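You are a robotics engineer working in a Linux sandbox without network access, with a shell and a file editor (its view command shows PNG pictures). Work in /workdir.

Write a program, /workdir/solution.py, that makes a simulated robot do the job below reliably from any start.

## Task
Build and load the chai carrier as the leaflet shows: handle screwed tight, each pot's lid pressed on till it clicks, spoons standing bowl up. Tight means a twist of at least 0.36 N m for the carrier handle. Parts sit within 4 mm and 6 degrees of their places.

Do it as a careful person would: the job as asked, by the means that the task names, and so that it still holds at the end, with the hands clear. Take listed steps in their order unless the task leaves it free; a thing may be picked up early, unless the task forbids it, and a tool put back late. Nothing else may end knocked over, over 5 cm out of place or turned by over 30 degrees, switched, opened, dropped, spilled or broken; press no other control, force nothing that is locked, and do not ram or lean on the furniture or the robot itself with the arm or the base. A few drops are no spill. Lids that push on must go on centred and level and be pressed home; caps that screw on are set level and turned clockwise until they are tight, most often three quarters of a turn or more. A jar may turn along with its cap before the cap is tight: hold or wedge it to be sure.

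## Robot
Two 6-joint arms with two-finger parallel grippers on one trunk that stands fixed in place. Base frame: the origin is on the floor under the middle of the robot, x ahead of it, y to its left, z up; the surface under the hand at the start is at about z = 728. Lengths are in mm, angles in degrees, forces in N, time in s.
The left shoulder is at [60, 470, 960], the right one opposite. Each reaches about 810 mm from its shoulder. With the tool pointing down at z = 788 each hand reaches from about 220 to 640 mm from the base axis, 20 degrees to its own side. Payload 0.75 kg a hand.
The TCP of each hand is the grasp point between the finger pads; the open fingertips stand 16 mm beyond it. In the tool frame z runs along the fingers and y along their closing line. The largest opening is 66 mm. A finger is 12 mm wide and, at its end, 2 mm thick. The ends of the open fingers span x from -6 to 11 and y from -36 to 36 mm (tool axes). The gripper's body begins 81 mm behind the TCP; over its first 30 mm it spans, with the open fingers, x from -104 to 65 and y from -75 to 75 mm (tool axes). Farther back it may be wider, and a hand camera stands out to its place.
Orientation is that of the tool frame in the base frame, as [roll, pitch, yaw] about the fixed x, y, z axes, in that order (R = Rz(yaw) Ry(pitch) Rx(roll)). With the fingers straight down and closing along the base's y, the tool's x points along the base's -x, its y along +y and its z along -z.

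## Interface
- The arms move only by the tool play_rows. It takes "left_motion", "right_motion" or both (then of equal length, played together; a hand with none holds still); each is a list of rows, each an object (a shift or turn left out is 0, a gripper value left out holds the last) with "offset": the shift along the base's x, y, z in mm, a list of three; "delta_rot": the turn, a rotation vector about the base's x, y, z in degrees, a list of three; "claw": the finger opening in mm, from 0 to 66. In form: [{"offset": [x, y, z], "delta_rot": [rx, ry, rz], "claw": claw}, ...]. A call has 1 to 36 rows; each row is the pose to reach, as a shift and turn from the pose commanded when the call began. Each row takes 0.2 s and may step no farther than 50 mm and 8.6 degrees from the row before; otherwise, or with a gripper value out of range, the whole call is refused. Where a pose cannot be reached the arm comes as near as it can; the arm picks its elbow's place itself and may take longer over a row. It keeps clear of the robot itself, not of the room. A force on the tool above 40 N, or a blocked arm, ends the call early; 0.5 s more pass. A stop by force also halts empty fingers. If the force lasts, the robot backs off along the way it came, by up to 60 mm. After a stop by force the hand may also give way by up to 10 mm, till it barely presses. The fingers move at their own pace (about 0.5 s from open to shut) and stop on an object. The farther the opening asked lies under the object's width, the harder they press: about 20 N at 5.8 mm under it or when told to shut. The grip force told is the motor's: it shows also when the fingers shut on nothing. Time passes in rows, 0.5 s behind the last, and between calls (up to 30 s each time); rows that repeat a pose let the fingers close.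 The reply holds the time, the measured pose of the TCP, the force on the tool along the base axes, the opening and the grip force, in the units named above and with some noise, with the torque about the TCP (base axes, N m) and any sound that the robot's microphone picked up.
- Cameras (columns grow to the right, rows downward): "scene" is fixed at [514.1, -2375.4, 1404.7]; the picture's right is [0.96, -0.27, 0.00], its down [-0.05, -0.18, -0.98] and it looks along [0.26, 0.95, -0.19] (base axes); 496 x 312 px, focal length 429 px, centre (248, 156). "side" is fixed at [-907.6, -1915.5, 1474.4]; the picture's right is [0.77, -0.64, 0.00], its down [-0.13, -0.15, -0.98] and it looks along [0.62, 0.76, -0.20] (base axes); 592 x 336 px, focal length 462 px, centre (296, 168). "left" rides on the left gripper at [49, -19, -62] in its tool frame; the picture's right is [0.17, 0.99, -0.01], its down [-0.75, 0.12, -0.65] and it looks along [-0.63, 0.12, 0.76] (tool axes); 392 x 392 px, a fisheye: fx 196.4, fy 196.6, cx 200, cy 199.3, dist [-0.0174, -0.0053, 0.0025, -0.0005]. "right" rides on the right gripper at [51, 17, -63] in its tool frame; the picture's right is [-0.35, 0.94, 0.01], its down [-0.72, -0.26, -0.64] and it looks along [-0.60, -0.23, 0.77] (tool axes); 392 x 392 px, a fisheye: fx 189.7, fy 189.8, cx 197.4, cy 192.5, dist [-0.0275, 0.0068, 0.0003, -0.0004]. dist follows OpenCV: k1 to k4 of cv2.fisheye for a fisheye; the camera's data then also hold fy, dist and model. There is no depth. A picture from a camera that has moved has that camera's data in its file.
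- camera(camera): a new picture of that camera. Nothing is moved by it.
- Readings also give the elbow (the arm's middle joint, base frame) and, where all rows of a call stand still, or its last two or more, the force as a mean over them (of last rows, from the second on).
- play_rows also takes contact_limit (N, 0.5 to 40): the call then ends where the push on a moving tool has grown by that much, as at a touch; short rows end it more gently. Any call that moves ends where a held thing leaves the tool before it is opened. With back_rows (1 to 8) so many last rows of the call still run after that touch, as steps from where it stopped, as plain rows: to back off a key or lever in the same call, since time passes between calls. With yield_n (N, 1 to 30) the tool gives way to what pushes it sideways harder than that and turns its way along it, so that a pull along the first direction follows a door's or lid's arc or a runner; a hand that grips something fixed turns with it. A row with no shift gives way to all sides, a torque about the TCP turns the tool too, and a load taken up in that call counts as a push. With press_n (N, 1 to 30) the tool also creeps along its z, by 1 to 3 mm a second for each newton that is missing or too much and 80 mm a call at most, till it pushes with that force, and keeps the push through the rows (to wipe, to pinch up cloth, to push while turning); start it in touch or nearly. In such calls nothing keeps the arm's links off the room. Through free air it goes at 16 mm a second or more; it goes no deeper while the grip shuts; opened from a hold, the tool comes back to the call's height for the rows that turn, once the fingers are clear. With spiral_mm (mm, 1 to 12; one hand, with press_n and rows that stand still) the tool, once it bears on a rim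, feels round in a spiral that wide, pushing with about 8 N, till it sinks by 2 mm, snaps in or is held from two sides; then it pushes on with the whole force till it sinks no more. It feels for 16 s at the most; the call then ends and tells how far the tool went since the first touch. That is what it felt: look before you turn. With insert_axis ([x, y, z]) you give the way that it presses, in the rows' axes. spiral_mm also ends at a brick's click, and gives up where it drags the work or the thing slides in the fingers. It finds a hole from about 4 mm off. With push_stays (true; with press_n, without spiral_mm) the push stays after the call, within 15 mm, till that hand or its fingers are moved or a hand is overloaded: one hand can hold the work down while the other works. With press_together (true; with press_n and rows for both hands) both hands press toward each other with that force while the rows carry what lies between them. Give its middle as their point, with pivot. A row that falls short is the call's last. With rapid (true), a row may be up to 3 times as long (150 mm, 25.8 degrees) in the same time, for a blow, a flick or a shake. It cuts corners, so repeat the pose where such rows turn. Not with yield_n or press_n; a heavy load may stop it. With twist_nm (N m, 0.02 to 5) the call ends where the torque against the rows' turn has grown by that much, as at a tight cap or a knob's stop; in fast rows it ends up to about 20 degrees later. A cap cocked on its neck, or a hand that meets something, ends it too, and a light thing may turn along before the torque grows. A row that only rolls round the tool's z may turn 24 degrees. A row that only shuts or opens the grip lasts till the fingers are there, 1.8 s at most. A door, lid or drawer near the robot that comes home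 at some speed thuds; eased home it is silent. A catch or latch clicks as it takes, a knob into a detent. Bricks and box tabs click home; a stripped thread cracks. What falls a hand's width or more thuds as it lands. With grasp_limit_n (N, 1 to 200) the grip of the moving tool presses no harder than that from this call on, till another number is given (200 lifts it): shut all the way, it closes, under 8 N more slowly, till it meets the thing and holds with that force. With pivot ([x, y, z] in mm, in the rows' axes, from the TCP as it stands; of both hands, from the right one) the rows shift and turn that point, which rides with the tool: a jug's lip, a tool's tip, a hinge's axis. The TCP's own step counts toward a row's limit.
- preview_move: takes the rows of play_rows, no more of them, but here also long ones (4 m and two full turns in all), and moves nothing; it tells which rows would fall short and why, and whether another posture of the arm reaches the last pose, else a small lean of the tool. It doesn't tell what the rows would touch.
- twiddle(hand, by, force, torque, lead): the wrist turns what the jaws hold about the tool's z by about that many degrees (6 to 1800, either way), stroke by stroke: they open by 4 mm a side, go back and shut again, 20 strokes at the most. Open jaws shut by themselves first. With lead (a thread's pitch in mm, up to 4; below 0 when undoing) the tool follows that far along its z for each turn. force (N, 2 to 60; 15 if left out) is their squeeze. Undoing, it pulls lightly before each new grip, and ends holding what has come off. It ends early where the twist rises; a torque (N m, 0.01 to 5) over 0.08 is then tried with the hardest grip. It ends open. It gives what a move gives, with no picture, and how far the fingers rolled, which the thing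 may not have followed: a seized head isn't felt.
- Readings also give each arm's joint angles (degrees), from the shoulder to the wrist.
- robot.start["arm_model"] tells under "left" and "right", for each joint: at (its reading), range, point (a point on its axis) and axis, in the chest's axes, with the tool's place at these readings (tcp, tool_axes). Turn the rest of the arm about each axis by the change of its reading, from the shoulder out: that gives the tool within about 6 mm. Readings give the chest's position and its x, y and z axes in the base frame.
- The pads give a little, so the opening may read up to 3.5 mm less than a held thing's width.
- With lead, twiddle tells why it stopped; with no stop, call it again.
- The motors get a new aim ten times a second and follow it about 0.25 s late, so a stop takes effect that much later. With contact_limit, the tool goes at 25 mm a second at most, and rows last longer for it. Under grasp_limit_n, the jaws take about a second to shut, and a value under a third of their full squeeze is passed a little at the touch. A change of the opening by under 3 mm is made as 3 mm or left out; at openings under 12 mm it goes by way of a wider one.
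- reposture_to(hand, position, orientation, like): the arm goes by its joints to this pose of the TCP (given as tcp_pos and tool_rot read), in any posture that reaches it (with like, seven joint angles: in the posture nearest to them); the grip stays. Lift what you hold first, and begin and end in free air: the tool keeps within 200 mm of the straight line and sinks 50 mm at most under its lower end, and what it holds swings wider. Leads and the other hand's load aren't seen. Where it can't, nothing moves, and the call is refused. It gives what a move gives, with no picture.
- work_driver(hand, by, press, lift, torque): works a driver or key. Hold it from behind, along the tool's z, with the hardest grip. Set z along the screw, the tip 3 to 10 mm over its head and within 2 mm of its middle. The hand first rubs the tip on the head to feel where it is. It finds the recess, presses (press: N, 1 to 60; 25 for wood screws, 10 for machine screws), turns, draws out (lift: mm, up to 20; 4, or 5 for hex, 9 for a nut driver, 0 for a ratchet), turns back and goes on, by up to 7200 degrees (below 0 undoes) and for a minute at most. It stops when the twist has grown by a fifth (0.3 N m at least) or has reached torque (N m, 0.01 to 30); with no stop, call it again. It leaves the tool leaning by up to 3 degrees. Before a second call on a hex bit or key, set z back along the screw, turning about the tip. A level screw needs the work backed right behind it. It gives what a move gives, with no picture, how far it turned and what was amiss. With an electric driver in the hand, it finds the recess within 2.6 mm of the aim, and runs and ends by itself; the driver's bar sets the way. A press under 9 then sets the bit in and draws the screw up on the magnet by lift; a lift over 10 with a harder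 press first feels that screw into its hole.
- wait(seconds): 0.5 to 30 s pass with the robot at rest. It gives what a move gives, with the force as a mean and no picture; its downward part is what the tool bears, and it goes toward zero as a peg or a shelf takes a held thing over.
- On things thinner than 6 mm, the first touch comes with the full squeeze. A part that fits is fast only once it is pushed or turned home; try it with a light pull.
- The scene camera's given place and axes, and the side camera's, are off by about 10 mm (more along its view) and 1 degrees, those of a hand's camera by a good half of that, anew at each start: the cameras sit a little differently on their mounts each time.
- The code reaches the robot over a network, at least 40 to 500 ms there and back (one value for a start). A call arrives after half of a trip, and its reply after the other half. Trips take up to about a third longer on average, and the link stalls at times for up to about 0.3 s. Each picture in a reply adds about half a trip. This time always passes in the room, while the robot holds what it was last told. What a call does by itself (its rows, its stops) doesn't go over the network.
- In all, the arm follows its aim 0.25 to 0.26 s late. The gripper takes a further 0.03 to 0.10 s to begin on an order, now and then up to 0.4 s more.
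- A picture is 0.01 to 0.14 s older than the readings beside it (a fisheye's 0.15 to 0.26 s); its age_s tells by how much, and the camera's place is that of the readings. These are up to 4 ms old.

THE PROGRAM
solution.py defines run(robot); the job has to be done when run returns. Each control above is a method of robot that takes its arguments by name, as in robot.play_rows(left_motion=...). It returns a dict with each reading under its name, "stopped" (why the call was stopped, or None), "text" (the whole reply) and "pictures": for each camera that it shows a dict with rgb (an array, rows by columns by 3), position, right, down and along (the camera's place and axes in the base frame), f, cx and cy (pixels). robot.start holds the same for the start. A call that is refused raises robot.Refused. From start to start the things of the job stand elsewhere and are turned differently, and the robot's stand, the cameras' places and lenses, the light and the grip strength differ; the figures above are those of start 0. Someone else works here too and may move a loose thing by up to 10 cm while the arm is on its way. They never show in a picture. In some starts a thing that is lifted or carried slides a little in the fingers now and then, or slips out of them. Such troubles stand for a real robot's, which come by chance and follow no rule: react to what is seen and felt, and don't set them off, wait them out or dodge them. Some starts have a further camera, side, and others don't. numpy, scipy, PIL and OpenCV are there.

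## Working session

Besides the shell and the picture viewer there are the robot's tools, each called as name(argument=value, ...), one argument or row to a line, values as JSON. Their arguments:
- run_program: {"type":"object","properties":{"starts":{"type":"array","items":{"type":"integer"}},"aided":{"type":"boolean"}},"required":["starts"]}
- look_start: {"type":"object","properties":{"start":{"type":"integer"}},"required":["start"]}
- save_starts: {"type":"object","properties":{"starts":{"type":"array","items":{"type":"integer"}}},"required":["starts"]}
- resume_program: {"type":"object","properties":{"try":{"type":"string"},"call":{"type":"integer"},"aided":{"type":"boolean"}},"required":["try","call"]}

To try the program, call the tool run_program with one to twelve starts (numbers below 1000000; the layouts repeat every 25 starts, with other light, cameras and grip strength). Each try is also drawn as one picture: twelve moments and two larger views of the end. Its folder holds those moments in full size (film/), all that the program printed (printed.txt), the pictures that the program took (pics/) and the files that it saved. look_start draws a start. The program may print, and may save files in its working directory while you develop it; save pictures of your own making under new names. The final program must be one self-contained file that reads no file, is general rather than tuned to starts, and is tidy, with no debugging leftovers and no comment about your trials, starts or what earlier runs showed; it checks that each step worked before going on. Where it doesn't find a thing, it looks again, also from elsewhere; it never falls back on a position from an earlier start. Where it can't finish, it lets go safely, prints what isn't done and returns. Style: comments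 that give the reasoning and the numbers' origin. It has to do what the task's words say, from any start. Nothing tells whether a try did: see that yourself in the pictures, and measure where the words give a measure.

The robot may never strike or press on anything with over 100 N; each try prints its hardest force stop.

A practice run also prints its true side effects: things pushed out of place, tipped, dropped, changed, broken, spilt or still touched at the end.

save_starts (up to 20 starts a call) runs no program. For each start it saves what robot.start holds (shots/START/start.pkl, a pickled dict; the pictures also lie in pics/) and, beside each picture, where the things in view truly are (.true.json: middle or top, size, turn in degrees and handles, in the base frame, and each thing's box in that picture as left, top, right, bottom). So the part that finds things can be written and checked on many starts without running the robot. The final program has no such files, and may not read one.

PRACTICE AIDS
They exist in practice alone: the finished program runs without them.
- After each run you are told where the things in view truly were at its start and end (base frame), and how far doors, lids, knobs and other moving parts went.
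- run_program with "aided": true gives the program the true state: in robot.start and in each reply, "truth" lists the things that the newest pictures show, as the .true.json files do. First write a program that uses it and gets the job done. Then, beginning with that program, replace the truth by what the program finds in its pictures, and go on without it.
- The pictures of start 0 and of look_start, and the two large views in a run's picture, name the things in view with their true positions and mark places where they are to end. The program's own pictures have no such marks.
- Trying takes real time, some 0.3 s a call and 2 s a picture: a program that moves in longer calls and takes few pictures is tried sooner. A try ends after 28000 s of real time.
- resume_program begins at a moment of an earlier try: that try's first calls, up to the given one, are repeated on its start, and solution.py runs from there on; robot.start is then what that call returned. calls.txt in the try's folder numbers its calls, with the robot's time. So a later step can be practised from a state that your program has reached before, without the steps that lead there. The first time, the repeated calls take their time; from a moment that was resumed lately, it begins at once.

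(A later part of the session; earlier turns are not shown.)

```bash
cd /workdir && wc -l src/* && cat src/80_job.py
```

```text
   142 src/10_geometry.py
   219 src/20_arm.py
   240 src/30_view.py
   187 src/35_shapes.py
   156 src/40_calib.py
   207 src/45_find.py
   232 src/50_room.py
   183 src/55_survey.py
   181 src/60_plan.py
   376 src/70_skills.py
   461 src/80_job.py
    78 src/90_run.py
    89 src/dev.py
  2751 total
# --------------------------------------------------------------------------------------
# The job.
# --------------------------------------------------------------------------------------
CARRIER_BODY = box((-165, 165), (-77, 77), (0, PLATE_SEAT))


def sink_plate(room, arm, target):
    """Lower the plate over the stud and then the pins; tells whether it got there. Where it
    lands on them it is stirred, aimed 5 mm deeper, which makes some 2 N. A harder push tips it
    in the fingers while the hand sinks on, so only the camera can tell how far it has got."""
    plate = arm.held
    for height in (60, 36, 36, 36):
        room.travel(arm, arm.solve(shift(height * Z) @ target @ inv(arm.in_hand))[0])
        check_hold(room, arm)
        if height < 40 and lean(plate.pose) < 3:
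            break
    hand = inv(level(plate.pose, origin(plate.pose)[2])) @ arm.pose  # a slight sag is left as it is
    arm.settle(shift(32 * Z) @ target @ hand, within=0.6)
    circles = [shift(radius * heading(np.arange(0, 361, 40))) for radius in (1, 1.6, 2.2, 3)]
    turns = [turn(2, angle * np.array([0.5, 1, 0, -0.5, -1])) for angle in (0.6, 1.2, 2)]
    for top, stirs in ((STUD_TOP, circles), (PIN_TOP, turns)):
        landed = top + 3 - PLATE_SEAT  # the plate is 3 mm thick
        goal = shift((landed - 5) * Z) @ target
        for stir in (*stirs, None):
            arm.move(shift(-1.5 * Z) @ goal @ hand, step=2.5)
            check_hold(room, arm)
            note('SINK', landed, (origin(arm.pose) - origin(target @ hand)), untwist(inv(target) @ plate.pose), rel('ring plate'))  #DEV
            if (origin(plate.pose) - origin(target))[2] < landed - 2:
                break
            if stir is None or lean(plate.pose) > 10:
                arm.move(shift(36 * Z) @ target @ hand, step=5)
                return False
            arm.follow(arm.solve(goal @ stir @ hand)[0])
    arm.move(target @ hand, step=2.5)
    return True


def lift_plate(room, plan, sagging):
    """Lift the plate till its lowest edge is clear of the rest. One that is to sag is held
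    lightly meanwhile, so that it does so now, with that edge on the rest, and not on the way."""
    arm, plate, loosest = plan.arm, plan.thing, 20
    grasp(room, plan)
    for _ in range(10):
        if apply(plate.pose, plate.shape.corners)[:, 2].min() < room.table + PLATE_REST + 8:
            arm.move(shift(25 * Z) @ arm.pose, step=5, grasp_limit_n=20 if sagging else 200)
        elif sagging and lean(arm.in_hand) > 180 - 34 and loosest > 8:
            loosest -= 4
            arm.grip(0, grasp_limit_n=loosest)
        else:
            break
        check_hold(room, arm)
    arm.grip(0, grasp_limit_n=200)


def fit_plate(room):
    """The held plate hides the base, so the empty hand goes there first to measure it. From
    then on the other hand's camera tells by how much the base has moved."""
    base, plate = room.one("base"), room.one("plate")
    seats = shift(PLATE_SEAT * Z) @ HALF_TURN
    sagging = min(arm.strength() for arm in room.arms) < FIRM_GRIP
    plan = Plan(room, plate, base.pose @ seats, grips=SAGGING_GRIPS if sagging else None)
    arm, views = plan.arm, []
    find_carrier(room, arm.partner)
    watched = base.pose
    get_ready(room, plan)
    for rise in (85, 35):
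        room.travel(arm, room.raised(arm, arm.solve(plan.target @ plan.end_grip)[0], rise)[-1])
        views.append(arm.look())
    if not locate_carrier(room, views, STUD_TOP * Z):
        raise Trouble("the base is not where it was")
    correction = base.pose @ inv(watched)
    note('correction', sagging, untwist(inv(watched) @ base.pose))  #DEV
    lift_plate(room, plan, sagging)
    aside = arm.q
    for aim in AIMS:
        room.travel(arm, aside)
        move_carrier(room, inv(correction) @ base.pose)
        find_carrier(room, arm.partner)
        room.park(arm.partner)
        note('watched', untwist(inv(watched) @ base.pose), tsay('base'))  #DEV
        move_carrier(room, correction @ (base.pose if apart(base.pose, watched) > 1.5 else watched))
        target = best_place(room, arm, base.pose @ seats)
        if sink_plate(room, arm, shift(aim) @ target):
            break
    else:
        raise Trouble("the plate does not go over the stud and the pins")
    release(arm)
    found = refit(Thing("plate", target), [arm.look()], slack=(6, 6, 6, 4, 4, 4), reaches=(10, 8, 6, 4, 3, 2))
    plate.pose, off = found.pose, untwist(inv(target) @ found.pose)
    note('INSPECT plate', found.merit, off, rel('ring plate'))  #DEV
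    if found.merit < 1 or abs(off[2]) > 4.5 or norm(off[3:5]) > 2.5:  # on one pin it would lean by 3 degrees
        raise Trouble("the plate does not lie flat on the sleeve")
    plate.seat = inv(base.pose) @ target
    move_carrier(room, level(plate.pose @ inv(plate.seat), origin(base.pose)[2]))


def straight_way(start, goal, step):
    return np.array([between(start, goal, part) for part in np.linspace(0, 1, int(apart(start, goal) / step) + 2)])


def tow_way(room, goal):
    """Poses by which the carrier slides to about the goal, keeping as far as it can from
    what stands beside its way. Found stage by stage on a lattice."""
    line = straight_way(room.one("base").pose, goal, 8)
    side, yaw = combos(np.arange(-60, 61, 4), np.arange(-22.5, 23, 1.5))
    poses = line[:, None] @ shift(np.outer(side, X)) @ turn(2, yaw)
    others = room.obstacles(room.carrier() + room.all("rest"))
    gaps = np.array([clearance(row, [CARRIER_BODY], others) for row in poses])
    costs = np.exp(-gaps / 4) + 0.01 * ((side / 30)**2 + (yaw / 10)**2)

    def excess(arm, points, reach):
        return np.maximum(norm((points - origin(arm.shoulder))[..., :2]) - reach, 0)

    # In the end, one hand has to stand upright over the stud, and one that reaches the spoons
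    # has to get round behind the handle. The reaches follow from the arm's links.
    ends, spoons = poses[-1], room.one("block").middle
    costs[-1] = 4 * costs[-1] + 0.1 * np.min([excess(arm, origin(ends), 555) for arm in room.arms], 0) + 0.02 * np.min(
        [excess(arm, spoons, 740) + excess(arm, origin(ends @ shift([-150 * arm.sign, 58, 0])), 530) for arm in room.arms], 0)
    steps = cdist(*[np.c_[side / 4, yaw / 1.5]] * 2)
    steps = np.where(steps < 1.5, 0.004 * steps, np.inf)
    total, came = np.where((side == 0) & (yaw == 0), 0, np.inf), []
    for cost in costs[1:]:
        came.append((total + steps).argmin(1))
        total = (total + steps).min(1) + cost
    way = [total.argmin()]
    for before in came[::-1]:
        way.insert(0, before[way[0]])
    note('tow gap', gaps[np.arange(len(way)), way].min())  #DEV
    return poses[np.arange(len(way)), way]


def slide_carrier(room, arm, way, hand):
    """Take the hand along with the carrier, keeping its pose in the carrier's axes."""
    q, ok = arm.solve(way @ hand)
    if not ok.all():
        raise Trouble("the carrier's way is out of reach")
    arm.follow(q[1:])
    arm.follow([2 * q[-1] - arm.q])  # the soft arm lags under the drag: go on by as much
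    note('towed', untwist(inv(arm.true_pose(q[-1])) @ arm.pose), tsay('base'), tsay('handle'))  #DEV
    arm.follow([arm.q])
    move_carrier(room, level(arm.pose @ inv(hand), room.table))


def rest_spots(room, stations, spots=None):
    """Where the plate's rest may go, on the given spots or anywhere free, and what will be in
    the way when it is taken from there: the carrier at the stations, with its handle and with
    the glasses, or with the pots too if the glasses are in by now."""
    rest, filled = room.one("rest"), BIG_HOLES[:6 if room.loose("glass") else 8]
    load = np.vstack([SHAPES["base"].spheres, SHAPES["plate"].spheres + [0, 0, PLATE_SEAT, 0],
                      rod(40 * Z, 150 * Z, 6, 10), spheres(ring(172 * Z, 32, 16)[:, :3], 10)]
                     + [rod(hole + 30 * Z, hole + 80 * Z, 33, 15) for hole in filled])
    later = np.vstack([room.obstacles(room.carrier() + [rest])]
                      + [spheres(apply(pose, load[:, :3]), load[:, 3]) for pose in stations])
    if spots is None:
        spots = (free_spots(room, rest, later, 4)[:, None] @ HALF_TURN).reshape(-1, 4, 4)
    return spots, later


def move_rest(room, stations, spots=None, limit=None):
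    """Put the rest elsewhere; with a limit, only if that can be done at a lower cost."""
    spots, later = rest_spots(room, stations, spots)
    plan = Plan(room, room.one("rest"), spots, later=later)
    if limit is None or plan.cost < limit:
        pick(room, plan)
        put_down(room, plan.arm, plan.target)


def rests_in_way(room, way):
    return [rest for rest in room.all("rest") if clearance(way, [CARRIER_BODY], rest.spheres()).min() < 0]


def tow_plan(room, arm, way):
    plate = room.one("plate")
    others = room.obstacles(room.carrier() + rests_in_way(room, way))
    return Plan(room, plate, way[-1:] @ plate.seat, [arm], others, grips=WEB_GRIPS)


def tow(room, arm, way):
    """Pull the carrier along by its plate. Should the fingers lose it, they take it anew,
    since half way the carrier leaves no spot for the rest in the other hand."""
    base, goal = room.one("base"), way[-1]
    for _ in range(3):
        try:
            grasp(room, tow_plan(room, arm, way))
            slide_carrier(room, arm, way, inv(way[0]) @ arm.pose)
        except Trouble as trouble:
            print(f"While pulling the carrier: {trouble}.")
            room.failed.append(arm.pose)
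        release(arm, 20)
        if not locate_carrier(room, [arm.look()]):
            find_carrier(room, arm)
        if apart(base.pose, goal) < 25:
            return room.park(arm)
        way = tow_way(room, goal)
    raise Trouble("the carrier does not come along")


def bring_near(room):
    """The base stands too far off for an upright hand, so it takes the place of the rest: one
    hand holds the rest up while the other pulls the carrier by its plate."""
    base = room.one("base")
    if "rest" not in room.homes:
        room.wanted["rest"] = 1
        take_stock(room, [view for arm in room.arms for view in room.look_at(arm, room.centre)], patch(room.centre, 200))
        room.homes["rest"] = level(room.one("rest").pose, room.table)
    if len(room.arms) == 1:  # then it stands right before that arm
        return
    near, far = room.homes["rest"], room.homes["base"]
    # Nearer than x = 358, a hand would not fit between the carrier and the robot's deck. Beyond
    # 405 an upright hand is stretched; there the table goes on for 120 mm before the rest's middle.
    onward = max(np.clip(origin(near)[0], 358, 405) - origin(near)[0], -30)
    goal = between(near, far, onward / (origin(far) - origin(near))[0])
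    rest, way = room.one("rest"), tow_way(room, goal)
    if apart(way[0], way[-1]) < 25:
        return
    pulls = {arm: tow_plan(room, arm, way).cost for arm in room.arms}
    spots, later = rest_spots(room, way[-1:])
    lift = min((Plan(room, rest, spots, [arm], later) for arm in room.arms), key=lambda plan: plan.cost + pulls[plan.arm.partner])
    cost = lift.cost + pulls[lift.arm.partner]
    if cost > 7 and rests_in_way(room, way):  # one of the hands is hard put to it: is there room beside the way?
        move_rest(room, way[::-4], limit=cost - min(pulls.values()))
    if not rests_in_way(room, way):
        return tow(room, min(pulls, key=pulls.get), way)
    pick(room, lift)
    room.park(lift.arm)
    tow(room, lift.arm.partner, way)
    spots, later = rest_spots(room, [base.pose])
    put_down(room, lift.arm, best_place(room, lift.arm, np.vstack([spots, [lift.target]]), later))


def pushing_hands(plate, best):
    """Poses of the shut fingers in touch with the plate's near edge: at the best spot along
    it, or else at those where the load leaves most room."""
    hands = Grips(*[([x, -84, -11], np.arange(20, 161, 10), TILTS[1:9], 16, 0, 0, abs(x - best) / 15)
                    for x in (best, 0, -85, 85)])
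    for _ in range(4):
        gaps = clearance(hands.poses, finger_pieces(0), rod([-120, -74, -2], [120, -74, -2], 0, 2))
        hands.poses = shift(np.outer(gaps, Y)) @ hands.poses
    hands.poses = inv(plate.seat) @ shift(PLATE_SEAT * Z) @ hands.poses  # the plate may lie either way round
    return hands


def push_toward(room, home):
    """Push the carrier on by 50 mm at most, along a line through its middle. A line that passes
    beside the middle steers it, as if its friction acted 130 mm out."""
    base, plate = room.one("base"), room.one("plate")
    x, y, _, _, _, yaw = untwist(inv(base.pose) @ home)
    slant = np.clip(x / max(y, 25), -0.35, 0.35)  # more, and the fingers would slide along the edge
    way = base.pose @ shift(np.outer(np.linspace(-12, np.clip(y - 12, 25, 50), 9), [slant, 1, 0]))
    hands = pushing_hands(plate, -74 * slant + np.clip(130**2 * np.radians(yaw) / max(y, 80), -70, 70))
    plan = Plan(room, plate, way[-1:] @ plate.seat, later=room.obstacles(room.carrier()), grips=hands)
    note('PUSH', plan.arm.side, plan.cost, x, y, yaw, 180 - lean(plan.grip), bearing(axis_of(plan.grip)), origin(plan.grip))  #DEV
    if plan.cost == np.inf:
        raise Trouble("no hand can get at the carrier's edge")
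    arm, hand = plan.arm, plate.seat @ plan.grip
    room.park(arm.partner)
    arm.grip(0)
    room.travel(arm, arm.solve(shift(30 * Z) @ way[0] @ hand)[0])
    arm.settle(way[0] @ hand, within=2.5, tries=2)
    slide_carrier(room, arm, way, hand)
    arm.move(base.pose @ shift([0, -25, 25]) @ hand, step=10)
    find_carrier(room)


def clear_way(room, limit=None):
    """Take the rest out of the carrier's way home. This is tried as soon as the glasses have
    left room for it, since pots are handed from arm to arm on that ground."""
    base = room.one("base")
    way = straight_way(base.pose, room.homes["base"], 40)
    if rests_in_way(room, way):
        move_rest(room, [*(way @ shift(12 * X)), *(way @ shift(-12 * X)), base.pose @ shift(-50 * Y)], limit=limit)


def put_back(room):
    """Push the carrier home, since a grip on the handle might work it loose; then bring the
    rest home. The task allows 50 mm, of which half is left for errors."""
    base, rest, homes = room.one("base"), room.one("rest"), room.homes
    for _ in range(10):
        _, y, _, _, _, yaw = untwist(inv(base.pose) @ homes["base"])
        if y < (23 if abs(yaw) < 15 else -5):  # one that is askew may go a little beyond
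            break
        clear_way(room)
        push_toward(room, homes["base"])
    if apart(base.pose, homes["base"]) > 40:
        raise Trouble("the carrier has not got back to its place")
    if apart(rest.pose, homes["rest"]) > 30 or abs(wrap(untwist(inv(rest.pose) @ homes["rest"])[5], 180)) > 20:
        spots = homes["rest"] @ shift(box((0, -15, 15), (0, -15, 15), [0]))
        gaps = clearance(spots, rest.shape.pieces, room.obstacles([rest]))
        spots = spots[:1] if gaps[0] > 20 else spots[gaps >= min(gaps.max(), 6)]
        if room.reserve < 0:  # no hand could bring it back as it lay; its two ends are alike
            spots = np.vstack([spots, spots @ HALF_TURN[1]])
        move_rest(room, [base.pose], spots)


def bowl_offset(room, spoon):
    """How far the bowl of a spoon in the carrier stands off the upright through its hole. It is
    seen from three sides, and each camera's place is taken from the plate in its picture."""
    base, views = room.one("base"), look_round(room, spoon.middle)
    cameras = {view: inv(base.pose) @ view.pose for view in views if locate_carrier(room, [view], apply(spoon.seat, 35 * Z))}
    for view, pose in cameras.items():
        view.pose = base.pose @ pose
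    foot = apply(base.pose, origin(spoon.seat))
    found = max((refit(Thing("spoon", shift(foot) @ twist(np.r_[0, 0, 0, tilt]) @ turn(2, yaw)), list(cameras),
                       room.resting(spoon), (1, 1, 0.5, 2, 2, 20), foot, (4, 3, 2, 2))
                 for tilt in (0 * Z, *(4 * heading(np.arange(0, 360, 60)))) for yaw in range(0, 180, 45)),
                key=lambda found: found.merit)
    note('BOWL', len(views), len(cameras), found.merit, ((apply(found.pose, BOWL_MIDDLE) - foot) @ base.pose[:3, :3])[:2], rel('spoon', origin(spoon.seat)))  #DEV
    record('bowl', [(v.index, v.pose) for v in cameras], found.pose, base.pose, origin(spoon.seat))  #DEV
    if found.merit < 1:
        raise Trouble("the spoon's bowl is not seen")
    spoon.seat = inv(base.pose) @ shift(foot) @ turn(2, bearing(axis_of(found.pose, 0)))
    return (apply(found.pose, BOWL_MIDDLE) - foot) * [1, 1, 0]


def lead_bowl(room, spoon, off):
    """Lead a spoon's bowl a little past the upright, to where its tip is, in a pinch so light
    that it swivels and does not drag the carrier. Tells whether a hand could get at it."""
    base, stroke = room.one("base"), -off - 2.5 * unit(off)
    spoon.pose, room.reserve = shift(off) @ base.pose @ spoon.seat, 1
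    plan = Plan(room, spoon, shift([stroke]) @ spoon.pose, later=room.obstacles([spoon]), grips=BOWL_GRIPS)
    note('PLAN', plan.arm.side, plan.cost, 180 - lean(spoon.pose @ plan.grip), plan.opening, origin(plan.grip)[2])  #DEV
    if plan.cost == np.inf:
        return False
    get_ready(room, plan)
    arm, hand = plan.arm, inv(base.pose) @ spoon.pose @ plan.grip
    room.travel(arm, arm.solve(base.pose @ hand @ shift(-BACK * Z))[0])
    if not locate_carrier(room, [arm.look()], apply(spoon.seat, 35 * Z)):
        raise Trouble("the carrier is not where it was")
    reach_for(arm, spoon, base.pose @ hand)
    arm.grip(0, grasp_limit_n=3)
    note('pinched', arm.width, rel('spoon', origin(spoon.seat)))  #DEV
    arm.settle(shift(stroke) @ base.pose @ hand, within=1, tries=3)
    note('moved', origin(arm.pose) - origin(base.pose @ hand) - stroke, rel('spoon', origin(spoon.seat)))  #DEV
    release(arm, plan.opening - arm.width)
    return True


def right_spoons(room):
    """A spoon leans by up to 6 degrees where its tip has gone to the other side of the socket.
    With its bowl over 5.5 mm aside, its middle may be beyond the task's 4 mm."""
    for spoon in [spoon for _, spot in SPOONS for spoon in seated_at(room, "spoon", spot)]:
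        off, tries = bowl_offset(room, spoon), 0
        while norm(off) > 5.5 and tries < 6 and lead_bowl(room, spoon, off):
            off, tries = bowl_offset(room, spoon), tries + 1
        if norm(off) > 5.5:
            print(f"A spoon leans in its hole, with its bowl {norm(off):.0f} mm aside.")


# The task asks for 0.36 N m. The wrist's own friction reads as 0.1 more, and a margin is added.
TIGHT = 0.62
PITCH = 1.25  # an M8 thread


def turn_bar(arm, push):
    """One stroke clockwise, a call at a time since a thread comes tight within a few degrees.
    Gives the twist at its end."""
    arm.follow([arm.q], effort=pushing(arm, -push * Z))
    twist_felt = 0.0
    while twist_felt < TIGHT and arm.q[5] < 156:
        arm.play([arm.command @ turn(2, min(16 if twist_felt < 0.2 else 2.5, 160 - arm.q[5]))])
        twist_felt = arm.reply[arm.side + "_torque"][2]
        if twist_felt > .17: note('twist', arm.q[5], *feel(arm), tsay('handle'), tsay('base'))  #DEV
    arm.follow([arm.q - 0.5 * np.eye(6)[5]])
    return twist_felt


def on_bar(arm, handle):
    """The upright grip on the handle's bar that leaves the wrist most room to turn it."""
    grips = [frame(apply(handle.pose, (BAR_HEIGHT + 3) * Z), -Z, way * axis_of(handle.pose, 0)) for way in (1, -1)]
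    q, ok = arm.solve(np.array(grips))
    return grips[np.where(ok & (q[:, 5] > -160), q[:, 5], np.inf).argmin()]


def stand_handle(room, handle, height, along):
    """Note how high the handle stands on the stud, and which way its bar points."""
    base = room.one("base")
    handle.seat = shift(height * Z) @ turn(2, bearing(along) - bearing(axis_of(base.pose, 0)))
    handle.pose = base.pose @ handle.seat


def find_bar(room, arm, handle):
    """Look how the handle stands on the stud; it may have turned any way."""
    views, height = [arm.look()], origin(handle.seat)[2]
    found = max((refit(Thing("handle", handle.pose @ turn(2, yaw)), views, slack=(5, 5, 3, 1, 1, 12))
                 for yaw in range(0, 180, 9)), key=lambda found: found.merit)
    note('bar', found.merit, apply(inv(room.one("base").pose), origin(found.pose)), bearing(axis_of(found.pose, 0)), tsay('handle'))  #DEV
    record('seen', views[0].index, 'handle', found.pose)  #DEV
    if found.merit < 1:
        if height > PLATE_SEAT:  # it has not been turned yet, so it may have toppled
            handle.seat, room.in_work = None, handle
        raise Trouble("the handle is not seen on the stud")
    stand_handle(room, handle, height, axis_of(found.pose, 0))
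    handle.pose = found.pose


def screw_on_handle(room):
    """One hand holds the carrier by its plate while the other turns the bar from above. A hand
    that works alone presses the carrier onto the table instead: 8 N hold it against some 1 N m."""
    insert(room, "handle", THREAD_START * Z)
    handle, plate = room.one("handle"), room.one("plate")
    arm = room.nearest_arm(handle.middle)
    holders = [other for other in room.arms if other is not arm]
    if holders:
        room.fixtures.append(rod(apply(handle.pose, 270 * Z), apply(handle.pose, 370 * Z), 130, 30))  # the turning hand
        plan = Plan(room, plate, plate.pose[None], holders, grips=WEB_GRIPS)
        room.fixtures.pop()
        grasp(room, plan)
    arm.grip(44)
    room.travel(arm, arm.solve(shift(BACK * Z) @ on_bar(arm, handle))[0])
    find_bar(room, arm, handle)
    goal = on_bar(arm, handle)
    room.travel(arm, arm.solve(shift(BACK * Z) @ goal)[0])
    for _ in range(14):  # half a turn each; the thread is about four turns long
        arm.move(goal, step=10)
        arm.settle(goal, within=1.2, tries=2)
        if not 13 < arm.grip(0) < 23:
            raise Trouble("the fingers missed the handle's bar")
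        begin = arm.q[5]
        tight = turn_bar(arm, 3 if holders else 8) >= TIGHT
        note('stroke', arm.q[5], origin(arm.pose) - origin(goal), *feel(arm), tsay('handle'), tsay('base'))  #DEV
        goal = goal @ turn(2, arm.q[5] - begin) @ shift((arm.q[5] - begin) / 360 * PITCH * Z)
        stand_handle(room, handle, PLATE_SEAT, axis_of(goal, 0))
        arm.grip(44)
        arm.move(shift(32 * Z) @ goal, step=12)
        if tight:
            break
        back = arm.q - 180 * np.eye(6)[5]
        if all(arm.follow(np.linspace(arm.q, back, 24)) for _ in range(2)):
            raise Trouble("the hand is stopped as it turns back for the next stroke")
        goal = goal @ turn(2, 180)
    if holders:
        release(holders[0], 20)
        move_carrier(room, plate.pose @ inv(plate.seat))
    else:
        find_carrier(room)
    if not tight:
        raise Trouble("the handle turns but does not come tight")


# The leaflet's steps. Far holes are filled before near ones, which would be in the hand's way.
POTS = (("white", 40), ("green", -40))
SPOONS = list(zip(("far", "near"), SPOON_HOLES + SPOON_SEAT * Z))
STEPS = [
    ("the sleeve on the stud", insert, "sleeve", TRAY_FLOOR * Z),
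    ("the ring plate on the base", fit_plate),
    ("the carrier within reach", bring_near),
    ("the handle screwed on tight", screw_on_handle),
    *[(f"glass {i + 1} in its hole", insert, "glass", spot)
      for i, spot in enumerate(box((50, -50, -128), (40, -40), [TRAY_FLOOR]))],
    ("the plate's rest out of the way", clear_way, np.inf),
    *[(f"the {colour} pot in its hole", insert, colour + " pot", [128, y, TRAY_FLOOR]) for colour, y in POTS],
    *[(f"the {colour} lid pressed on", insert, colour + " lid", [128, y, 66]) for colour, y in POTS],
    *[(f"the {which} spoon in its hole", insert, "spoon", spot) for which, spot in SPOONS],
]
# These are done even where the work had to be broken off.
LAST_STEPS = [
    ("the carrier and the plate's rest back in their places", put_back),
    ("the spoons' lean checked", right_spoons),
]
```

```bash
cd /workdir && cat src/70_skills.py
```

```text
# --------------------------------------------------------------------------------------
# Taking and placing.
# --------------------------------------------------------------------------------------
# Between flat pads a thing can slide down, or swing about the closing line. A swing that is
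# tried may be off by half the step to the next; a spoon's thin tip needs the finest steps.
SLIPS = np.c_[tuple(combos((0, 6, 13), (0, 7, -7, 15, -15, 24, -24)))]
SPOON_SLIPS = np.c_[tuple(combos([0], np.arange(-21, 22, 1.5)))]
# How many more points of the outline a wrong lean may fit by chance: most for what is seen end on.
SLIP_TOLLS = {"sleeve": 16, "lid": 10, "spoon": 10}


def pose_in_fingers(room, view, thing, guess):
    """The best Fit of a held thing. One view tells a lean poorly, and things seldom slip; so
    a slip counts only if clearly more of the outline fits with it, and less of it misses."""
    pads = view.tool @ shift([2.5, 0, 10 * (thing.kind not in ROUND)])
    slips, down, slack, reaches = SLIPS, -Z, (4, 0.8, 4, 1.5, 5, 1.5), (6, 4, 3, 2, 2)
    if thing.kind == "handle":  # held at the very tips, it can slide only along its stem
        down, slack, reaches = -axis_of(guess)[2] * axis_of(guess), (1.5, 1, 1, 3, 8, 3), (10, 7, 5, 3, 2, 2)
    if thing.kind == "spoon":  # only its tip tells a swing
        slips = SPOON_SLIPS if view.sees(origin(guess)) else []
        slack, reaches, view = (0.7, 0.7, 0.7, 0.7, 1, 10), (3, 2, 2), copy.copy(view)
        for hole in [*apply(room.one("block").pose, BLOCK_HOLES + 30 * Z), *apply(room.one("plate").pose, SPOON_HOLES)]:
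            view.clear = view.clear & 1 - view.cover(ring(hole, 4.5, 8)[:, :3], 1)  # a hole looks like that tip

    def fitted(slide, swing, slack, toll):
        start = shift(slide * down) @ pads @ turn(1, swing) @ inv(pads) @ guess
        fit = Fit(thing.shape.outline, start, [view], slack, reaches, about=pads)
        score = (fit.share - 0.55) * fit.count  # a right pose has a share of 0.8, a wrong one 0.3
        if thing.kind == "spoon":  # its stem has to show up to the tip, and not beyond
            clearly = stands_out(view, apply(fit.pose, np.outer([3, 6, 9, 12, -7, -10, -13], Z)))[0]
            score += 30 * (clearly[:4].mean() - clearly[4:].min())
        return score - toll, fit

    fits = [fitted(0, 0, (2, 0.8, 2, 0.1, 0.1, 0.1) if thing.kind in ROUND else slack, 0)]
    fits += [fitted(slide, swing, slack, SLIP_TOLLS.get(thing.kind, 4) + 0.15 * (slide + abs(swing))) for slide, swing in slips]
    return max(fits, key=lambda pair: pair[0])[1]


def check_hold(room, arm):
    """Look how the thing sits in the fingers, and give the picture."""
    view, thing = arm.look(), arm.held
    record('prior', view.index, thing.name, view.tool @ arm.in_hand)  #DEV
    fit = pose_in_fingers(room, view, thing, view.tool @ arm.in_hand)
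    note('hold', thing.name, fit.share, fit.count, untwist(inv(view.tool) @ fit.pose @ inv(arm.in_hand)), arm.width)  #DEV
    if fit.share > 0.4 and thing.kind != "rest":  # that one may sag: the table will right it
        arm.in_hand = inv(view.tool) @ fit.pose
    thing.pose = view.tool @ arm.in_hand
    record('hold', view.index, thing.name, thing.pose)  #DEV
    return view


def look_closely(room, arm, thing):
    """Make sure that a thing is where it is thought to be, and measure it anew."""
    views, slack, about = [arm.look()], None, None
    if thing.stands_in_hole:  # the block shows its place better than the thin spoon does
        block = room.one("block")
        found = refit(block, views, room.resting())
        if found.merit > 1:
            for standing in [spoon for spoon in room.loose("spoon") if spoon.stands_in_hole] + [block]:
                standing.pose = found.pose @ inv(block.pose) @ standing.pose
        slack, about = (0.3, 0.3, 0.3, 1.2, 1.2, 8), apply(thing.pose, 20 * Z)
    if thing.toppled:  # seen end on, it hardly shows how it is turned
        slack = (8, 8, 1, 0.5, 0.5, 1.5)
    plain = Thing(thing.kind, thing.pose)  # of any colour, since it may be in the hand's shadow
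    found = refit(plain, views, room.resting(thing), slack, about)
    if found.merit < 1.4 and not thing.stands_in_hole:
        found = refit_widely(plain, views, room.resting(thing))
    note('seen', thing.name, found.merit, untwist(shift(-thing.middle) @ found.pose @ inv(thing.pose) @ shift(thing.middle)))  #DEV
    record('seen', views[0].index, thing.name, found.pose)  #DEV
    if found.merit < 1:
        raise Trouble(f"the {thing.name} is not where it should be")
    thing.pose = found.pose


def get_ready(room, plan):
    room.in_work = plan.thing
    if plan.cost == np.inf:
        room.reserve = max(room.reserve - 1.75, -1)  # next time, less room will do
        raise Trouble(f"no hand can get at the {plan.thing.name}")
    if not plan.arm.partner.held:
        room.park(plan.arm.partner)
    plan.arm.grip(plan.opening)


def reach_for(arm, thing, goal):
    """The last stretch of the open fingers' way to a grip."""
    arm.settle(goal @ shift(-36 * Z), within=1.5)
    arm.move(goal, step=8)
    arm.settle(goal, within=1.2, tries=2)
    note('at', untwist(inv(goal) @ arm.pose))  #DEV
    if norm(origin(arm.pose) - origin(goal)) > 7:
        raise Trouble(f"the fingers met something on their way to the {thing.name}")


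def grasp(room, plan):
    """Go to a thing, look once more, and close the fingers on it."""
    thing, arm, grip = plan.thing, plan.arm, plan.grip
    note('PLAN', thing.name, arm.side, plan.final, plan.cost, 180 - lean(thing.pose @ grip), 180 - lean(plan.target @ grip), origin(grip), origin(plan.target))  #DEV
    get_ready(room, plan)
    room.travel(arm, arm.solve(thing.pose @ grip @ shift(-BACK * Z))[0])
    look_closely(room, arm, thing)
    reach_for(arm, thing, thing.pose @ grip)
    width = arm.grip(0)
    note('width', width, untwist(inv(thing.pose @ grip) @ arm.pose))  #DEV
    if not max(plan.width - 5.5, 1.5) < width < plan.width + 5:
        raise Trouble(f"the fingers closed to {width} mm on the {thing.name}")
    arm.held, arm.held_width, arm.in_hand = thing, width, inv(arm.pose) @ thing.pose
    arm.taken_from, arm.taken_at = thing.pose, arm.pose
    arm.in_hand[1, 3] = inv(plan.grip)[1, 3]  # the fingers have centred it


def pushing(arm, force):
    """The change of the motors' aims that makes the hand push with a force."""
    slope = slopes_of(lambda q: origin(arm.true_pose(q)), arm.q)[1]
    return np.degrees(np.degrees(force @ slope) / 1000 / JOINT_STIFFNESS)


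def enter(arm, rim):
    """Lower what is held through the pose at which it meets the rim of its seat. Where it
    lands on the rim, feel round in widening circles with a light push till it sinks. Not so
    with a spoon: its tip would stick, and it would only swing in the fingers."""
    radii = {"spoon": (), "lid": (1.2, 2.2, 3.2)}.get(arm.held.kind, (1.0, 1.8, 2.6, 3.5, 4.5))
    arm.settle(shift(3.5 * Z) @ rim, within=0.6)
    note('over', origin(arm.pose) - origin(rim))  #DEV
    arm.move(shift(-6.5 * Z) @ rim, step=2.5)
    for radius in (*radii, None):
        off = origin(arm.pose) - origin(rim)
        note('enter', radius, off, *feel(arm)[:1])  #DEV
        if off[2] < -3.8 or radius is None:
            break
        spots = np.vstack([radius * heading(np.arange(0, 361, 40) + 100 * radius), 0 * Z])
        arm.follow(arm.solve(shift(spots + off[2] * Z) @ rim)[0], effort=pushing(arm, -4 * Z))
    if off[2] > 0:  # it met the rim early, so it hangs that much lower than was thought
        arm.in_hand = inv(arm.pose) @ shift(-(off[2] + 1) * Z) @ arm.pose @ arm.in_hand
    return off[2] < -3.8


def lower(arm, goal, beyond=3.0):
    """Go down till what is held rests, a little at a time so that nothing is forced. Gives
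    how far above the goal the hand has stopped."""
    height = (origin(arm.pose) - origin(goal))[2]
    for aim in np.linspace(height, -beyond, int(abs(height) / 15) + 2)[1:]:
        arm.move(shift(aim * Z) @ goal, step=5)
        height = (origin(arm.pose) - origin(goal))[2]
        if height > aim + 6:
            break
    return height


def centre(arm, goal):
    """A glass or pot has up to 3 mm of play in its hole. Where the hand has strayed in setting
    it down, ease it up and set it down again, aiming off by as much."""
    aim = 0 * Z
    for _ in range(4):
        off = origin(arm.pose) - origin(goal)
        if norm(off[:2]) < 1:
            break
        aim = aim - 0.7 * off * [1, 1, 0]
        arm.move(shift(aim + (off[2] + 4) * Z) @ goal)
        arm.move(shift(aim + min(off[2] - 1.5, -1) * Z) @ goal, step=3)


# A spoon is let go once its tip is 5 mm into the socket, since the hand has no room lower down.
SPOON_SEAT, SPOON_SLIDE = 6.0, 8.0
THREAD_START = PLATE_SEAT + 5  # the handle drops this far onto the stud before it has to be turned
# How far above its seat a part meets the rim of the hole, the stud, or the pot.
ENTRY = {"glass": PLATE_SEAT - TRAY_FLOOR, "pot": PLATE_SEAT - TRAY_FLOOR, "spoon": PLATE_SEAT - SPOON_SEAT - SPOON_SLIDE,
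         "sleeve": STUD_TOP - TRAY_FLOOR, "handle": STUD_TOP - THREAD_START, "lid": 8}


def best_place(room, arm, targets, obstacles=None):
    """Which of the targets suits the way that the thing is held."""
    hold = copy.copy(GRIPS[arm.held.kind])
    hold.poses, hold.widths = inv(arm.in_hand)[None], np.array([arm.width])
    hold.openings = np.minimum(hold.widths + 12, WIDE_OPEN)
    costs = rate(room, arm, arm.held, hold, targets, room.obstacles() if obstacles is None else obstacles)[:, 0]
    if costs.min(initial=np.inf) == np.inf:
        raise Trouble(f"the {arm.held.name} cannot be placed as it is held")
    return targets[costs.argmin()]


def hover(room, arm, seats):
    """Bring what is held over its seat, and look at both till nothing is left to correct.
    Gives the seat, turned as suits the hand."""
    base, kind, seen = room.one("base"), arm.held.kind, False
    above = (ENTRY[kind] + (30 if kind == "spoon" else 14)) * Z  # its tip has to show clear of the hole
    aside = 0 * Z
    for _ in range(5):
        seat = inv(base.pose) @ best_place(room, arm, base.pose @ seats)
        seats = seats[axis_of(seats, 0) @ axis_of(seat, 0) > 0.8]
        room.travel(arm, arm.solve(base.pose @ shift(aside + above) @ seat @ inv(arm.in_hand))[0])
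        view = check_hold(room, arm)
        seen |= locate_carrier(room, [view], origin(seat) + ENTRY[kind] * Z)
        record('carrier', view.index, room.top_of_carrier().name, room.top_of_carrier().pose)  #DEV
        left = untwist(inv(base.pose @ shift(above) @ seat) @ arm.held.pose)
        if seen and norm(left[:3]) < 8 and norm(left[3:]) < 5:
            return seat
        if aside.any() and not seen:
            raise Trouble("the carrier is not where it was")
        aside = 35 * Z * (not seen)  # from higher up it hides less of the carrier
    raise Trouble(f"the {arm.held.name} does not keep still in the fingers")


def release(arm, wider=12):
    """Open a little and draw the fingers back, as far as the arm can."""
    if arm.held:
        arm.let_go()
    arm.grip(arm.width + wider)
    for back in (BACK, BACK * 0.7, BACK * 0.4):
        path = arm.straight(arm.pose @ shift(-back * Z), step=10)
        if path:
            arm.follow(path)
            break


def pick(room, plan):
    grasp(room, plan)
    plan.arm.move(shift(STROKE[plan.thing.kind] * Z) @ plan.arm.pose, step=10)
    check_hold(room, plan.arm)


# Where the hand aims at each try at a hole: twice where it is seen, then round about that.
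AIMS = [0 * Z, 0 * Z, *(2.0 * heading(np.array([0, 120, 240, 60, 180, 300])))]


def put_down(room, arm, target):
    """Set what is held on the table, or a spoon back into its block."""
    thing = arm.held
    depth = 30 * (thing.kind == "spoon" and lean(target) < 20)
    for aim in AIMS if depth else AIMS[:1]:
        room.travel(arm, arm.solve(shift((depth + 20) * Z) @ target @ inv(arm.in_hand))[0])
        check_hold(room, arm)
        goal = shift(aim) @ target @ inv(arm.in_hand)
        down = (not depth or enter(arm, shift(depth * Z) @ goal)) and lower(arm, goal) < (12 if thing.kind == "rest" else 7)
        note('put', origin(arm.pose) - origin(goal))  #DEV
        if down:
            release(arm)
            thing.pose = target
            return look_closely(room, arm, thing)
        arm.move(shift(20 * Z) @ arm.pose, step=10)
    raise Trouble(f"something is in the way of the {thing.name}")


def make_room(room, thing, targets):
    """A plan that moves the loose part which keeps the hands from a thing, or None."""
    others = [other for other in room.things if other.kind in ROUND and other.seat is None and other is not thing]
    for other in sorted(others, key=lambda other: norm(other.middle - thing.middle))[:4]:
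        room.things.remove(other)
        freed = Plan(room, thing, targets, relay=True)
        # It goes neither into that hand's way again, nor into the way that the carrier will slide.
        taken = np.vstack([room.obstacles(), rod(thing.middle, apply(thing.pose @ freed.grip, -HAND * Z), 80, 20),
                           rod(room.centre, origin(room.one("base").pose), 180, 20)])
        room.things.append(other)
        spots = free_spots(room, other, taken) if freed.cost < np.inf else []
        if len(spots):
            plan = Plan(room, other, (spots[:, None] @ ANY_TURN[::2]).reshape(-1, 4, 4))
            if plan.cost < np.inf:
                plan.final = False
                return plan


def fetch(room, thing, seats):
    """Take a part in a grip that suits one of the seats; if need be, by way of other spots, or
    after moving another. Gives the arm that holds it."""
    for _ in range(5):
        targets = room.one("base").pose @ seats
        plan = Plan(room, thing, targets, relay=True)
        if plan.cost == np.inf:
            plan = make_room(room, thing, targets) or plan
        if plan.final:
            pick(room, plan)
            return plan.arm
        if plan.thing.stands_in_hole:
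            spin = inv(thing.pose) @ plan.target
            grasp(room, plan)
            plan.arm.move(thing.pose @ spin @ inv(plan.arm.in_hand))
            release(plan.arm)
        else:
            pick(room, plan)
            put_down(room, plan.arm, plan.target)
    raise Trouble(f"no grip on the {thing.name} leads to its place")


def choose(room, name, targets):
    """Of like parts that suit the targets about equally, one from the right: the glasses'
    holes that are left for later are hard to reach from there."""
    loose = room.loose(name)
    if not loose:
        raise Trouble(f"no loose {name} is to be seen")
    return loose[0] if len(loose) == 1 else min(
        loose, key=lambda thing: min(Plan(room, thing, targets).cost, 9) + thing.middle[1] / 200)


def seated_at(room, name, spot):
    return [thing for thing in room.all(name) if thing.seat is not None and norm(origin(thing.seat) - spot) < 10]


def insert(room, name, spot):
    """Fetch a part and lower it into its seat at a spot of the carrier."""
    if seated_at(room, name, spot):
        return
    slide = SPOON_SLIDE * Z * (name == "spoon")
    seats = shift(spot + slide) @ ANY_TURN
    thing = choose(room, name, room.one("base").pose @ seats)
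    arm = fetch(room, thing, seats)
    for aim in AIMS:
        seat = hover(room, arm, seats)
        goal = shift(aim) @ room.one("base").pose @ seat @ inv(arm.in_hand)
        rim = shift(ENTRY[thing.kind] * Z) @ goal
        arm.heard = ""
        home = enter(arm, rim)
        if home and thing.kind == "lid":
            press_on(arm)
        elif home:
            beyond = 0.5 if thing.kind == "spoon" else 3
            home = lower(arm, goal, beyond) < max(4, 0.2 * ENTRY[thing.kind])
        if home and thing.kind == "handle":  # beside the stud it sinks even deeper, or tips the plate
            thing.pose = arm.pose @ arm.in_hand
            home = (origin(arm.pose) - origin(goal))[2] > -4.5 and locate_carrier(room, [arm.look()])
        if home and thing.kind in ("glass", "pot", "lid"):
            centre(arm, goal)
        note('down', home, origin(arm.pose) - origin(goal), rel(thing.kind, spot))  #DEV
        if home:
            thing.seat = shift(-slide) @ seat
            release(arm)
            return inspect(room, thing, [arm.look()])
        arm.move(shift(14 * Z) @ rim, step=8)
    raise Trouble(f"the {thing.name} does not go into its place")


def press_on(arm):
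    """Press a lid ever harder till it snaps home, which takes 25 N at most."""
    def snapped():
        return "snap" in arm.heard or "click" in arm.heard

    start = arm.pose
    for force in range(6, 43, 4):  # the joints' friction takes up part of it
        note('press', force, origin(arm.pose) - origin(start), *feel(arm)[:2])  #DEV
        if snapped() or arm.reply[arm.side + "_wrist_force"][2] > 33:  # the robot stops at 40
            break
        arm.follow([arm.q], effort=pushing(arm, -force * Z))
    arm.guess_command()  # ease off outright: a hard push may have reset the command unannounced
    arm.fix_command()
    note('eased', origin(arm.pose) - origin(start), *feel(arm)[:2])  #DEV
    if not snapped():
        arm.move(shift(25 * Z) @ start, step=8)
        raise Trouble(f"the {arm.held.name} does not click home")


def spoon_shows(room, spoon, views):
    """How clearly a spoon is seen to stand in its hole: about 1.2 if it does, 0.4 if not."""
    foot = origin(spoon.pose)
    return spoon_at(foot, views, room.resting(spoon)).merit * np.max(stems(views, patch(foot, 3), room.table))


def inspect(room, thing, views):
    """Make sure that a part which was felt to go home also sits in its seat, within the
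    task's 4 mm and 6 degrees. One that is seen out of it, or is not seen from elsewhere
    either, counts as loose again."""
    locate_carrier(room, views, origin(thing.seat))
    thing.pose = room.one("base").pose @ thing.seat
    seated = refit(thing, views, room.resting(), (0.5, 0.5, 0.5, 0.3, 0.3, 10), reaches=(3, 2))
    found = refit(thing, views, room.resting(), (5, 5, 5, 4, 4, 10))
    note('INSPECT', thing.name, seated.merit, found.merit, found.in_view, found.middle - thing.middle, lean(found.pose), rel(thing.kind, origin(thing.seat)))  #DEV
    record('seen', views[0].index, thing.name, found.pose)  #DEV
    astray = found.merit > max(1.4, 2 * seated.merit) and (norm(found.middle - thing.middle) > 4 or lean(found.pose) > 6)
    if thing.kind == "spoon":  # it topples unless it is in its hole, so it only has to show
        note('spoon shows', spoon_shows(room, thing, views))  #DEV
        astray = spoon_shows(room, thing, views) < 0.55 and spoon_shows(room, thing, look_round(room, thing.middle)) < 0.6
    elif thing.kind != "lid" and max(found.merit, seated.merit) < 1.1:  # a lid's click is proof enough
        astray = refit_widely(thing, look_round(room, thing.middle), room.resting()).merit < 1
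    if astray:
        thing.pose, thing.seat = found.pose, None
        raise Trouble(f"the {thing.name} does not sit in its place")
```

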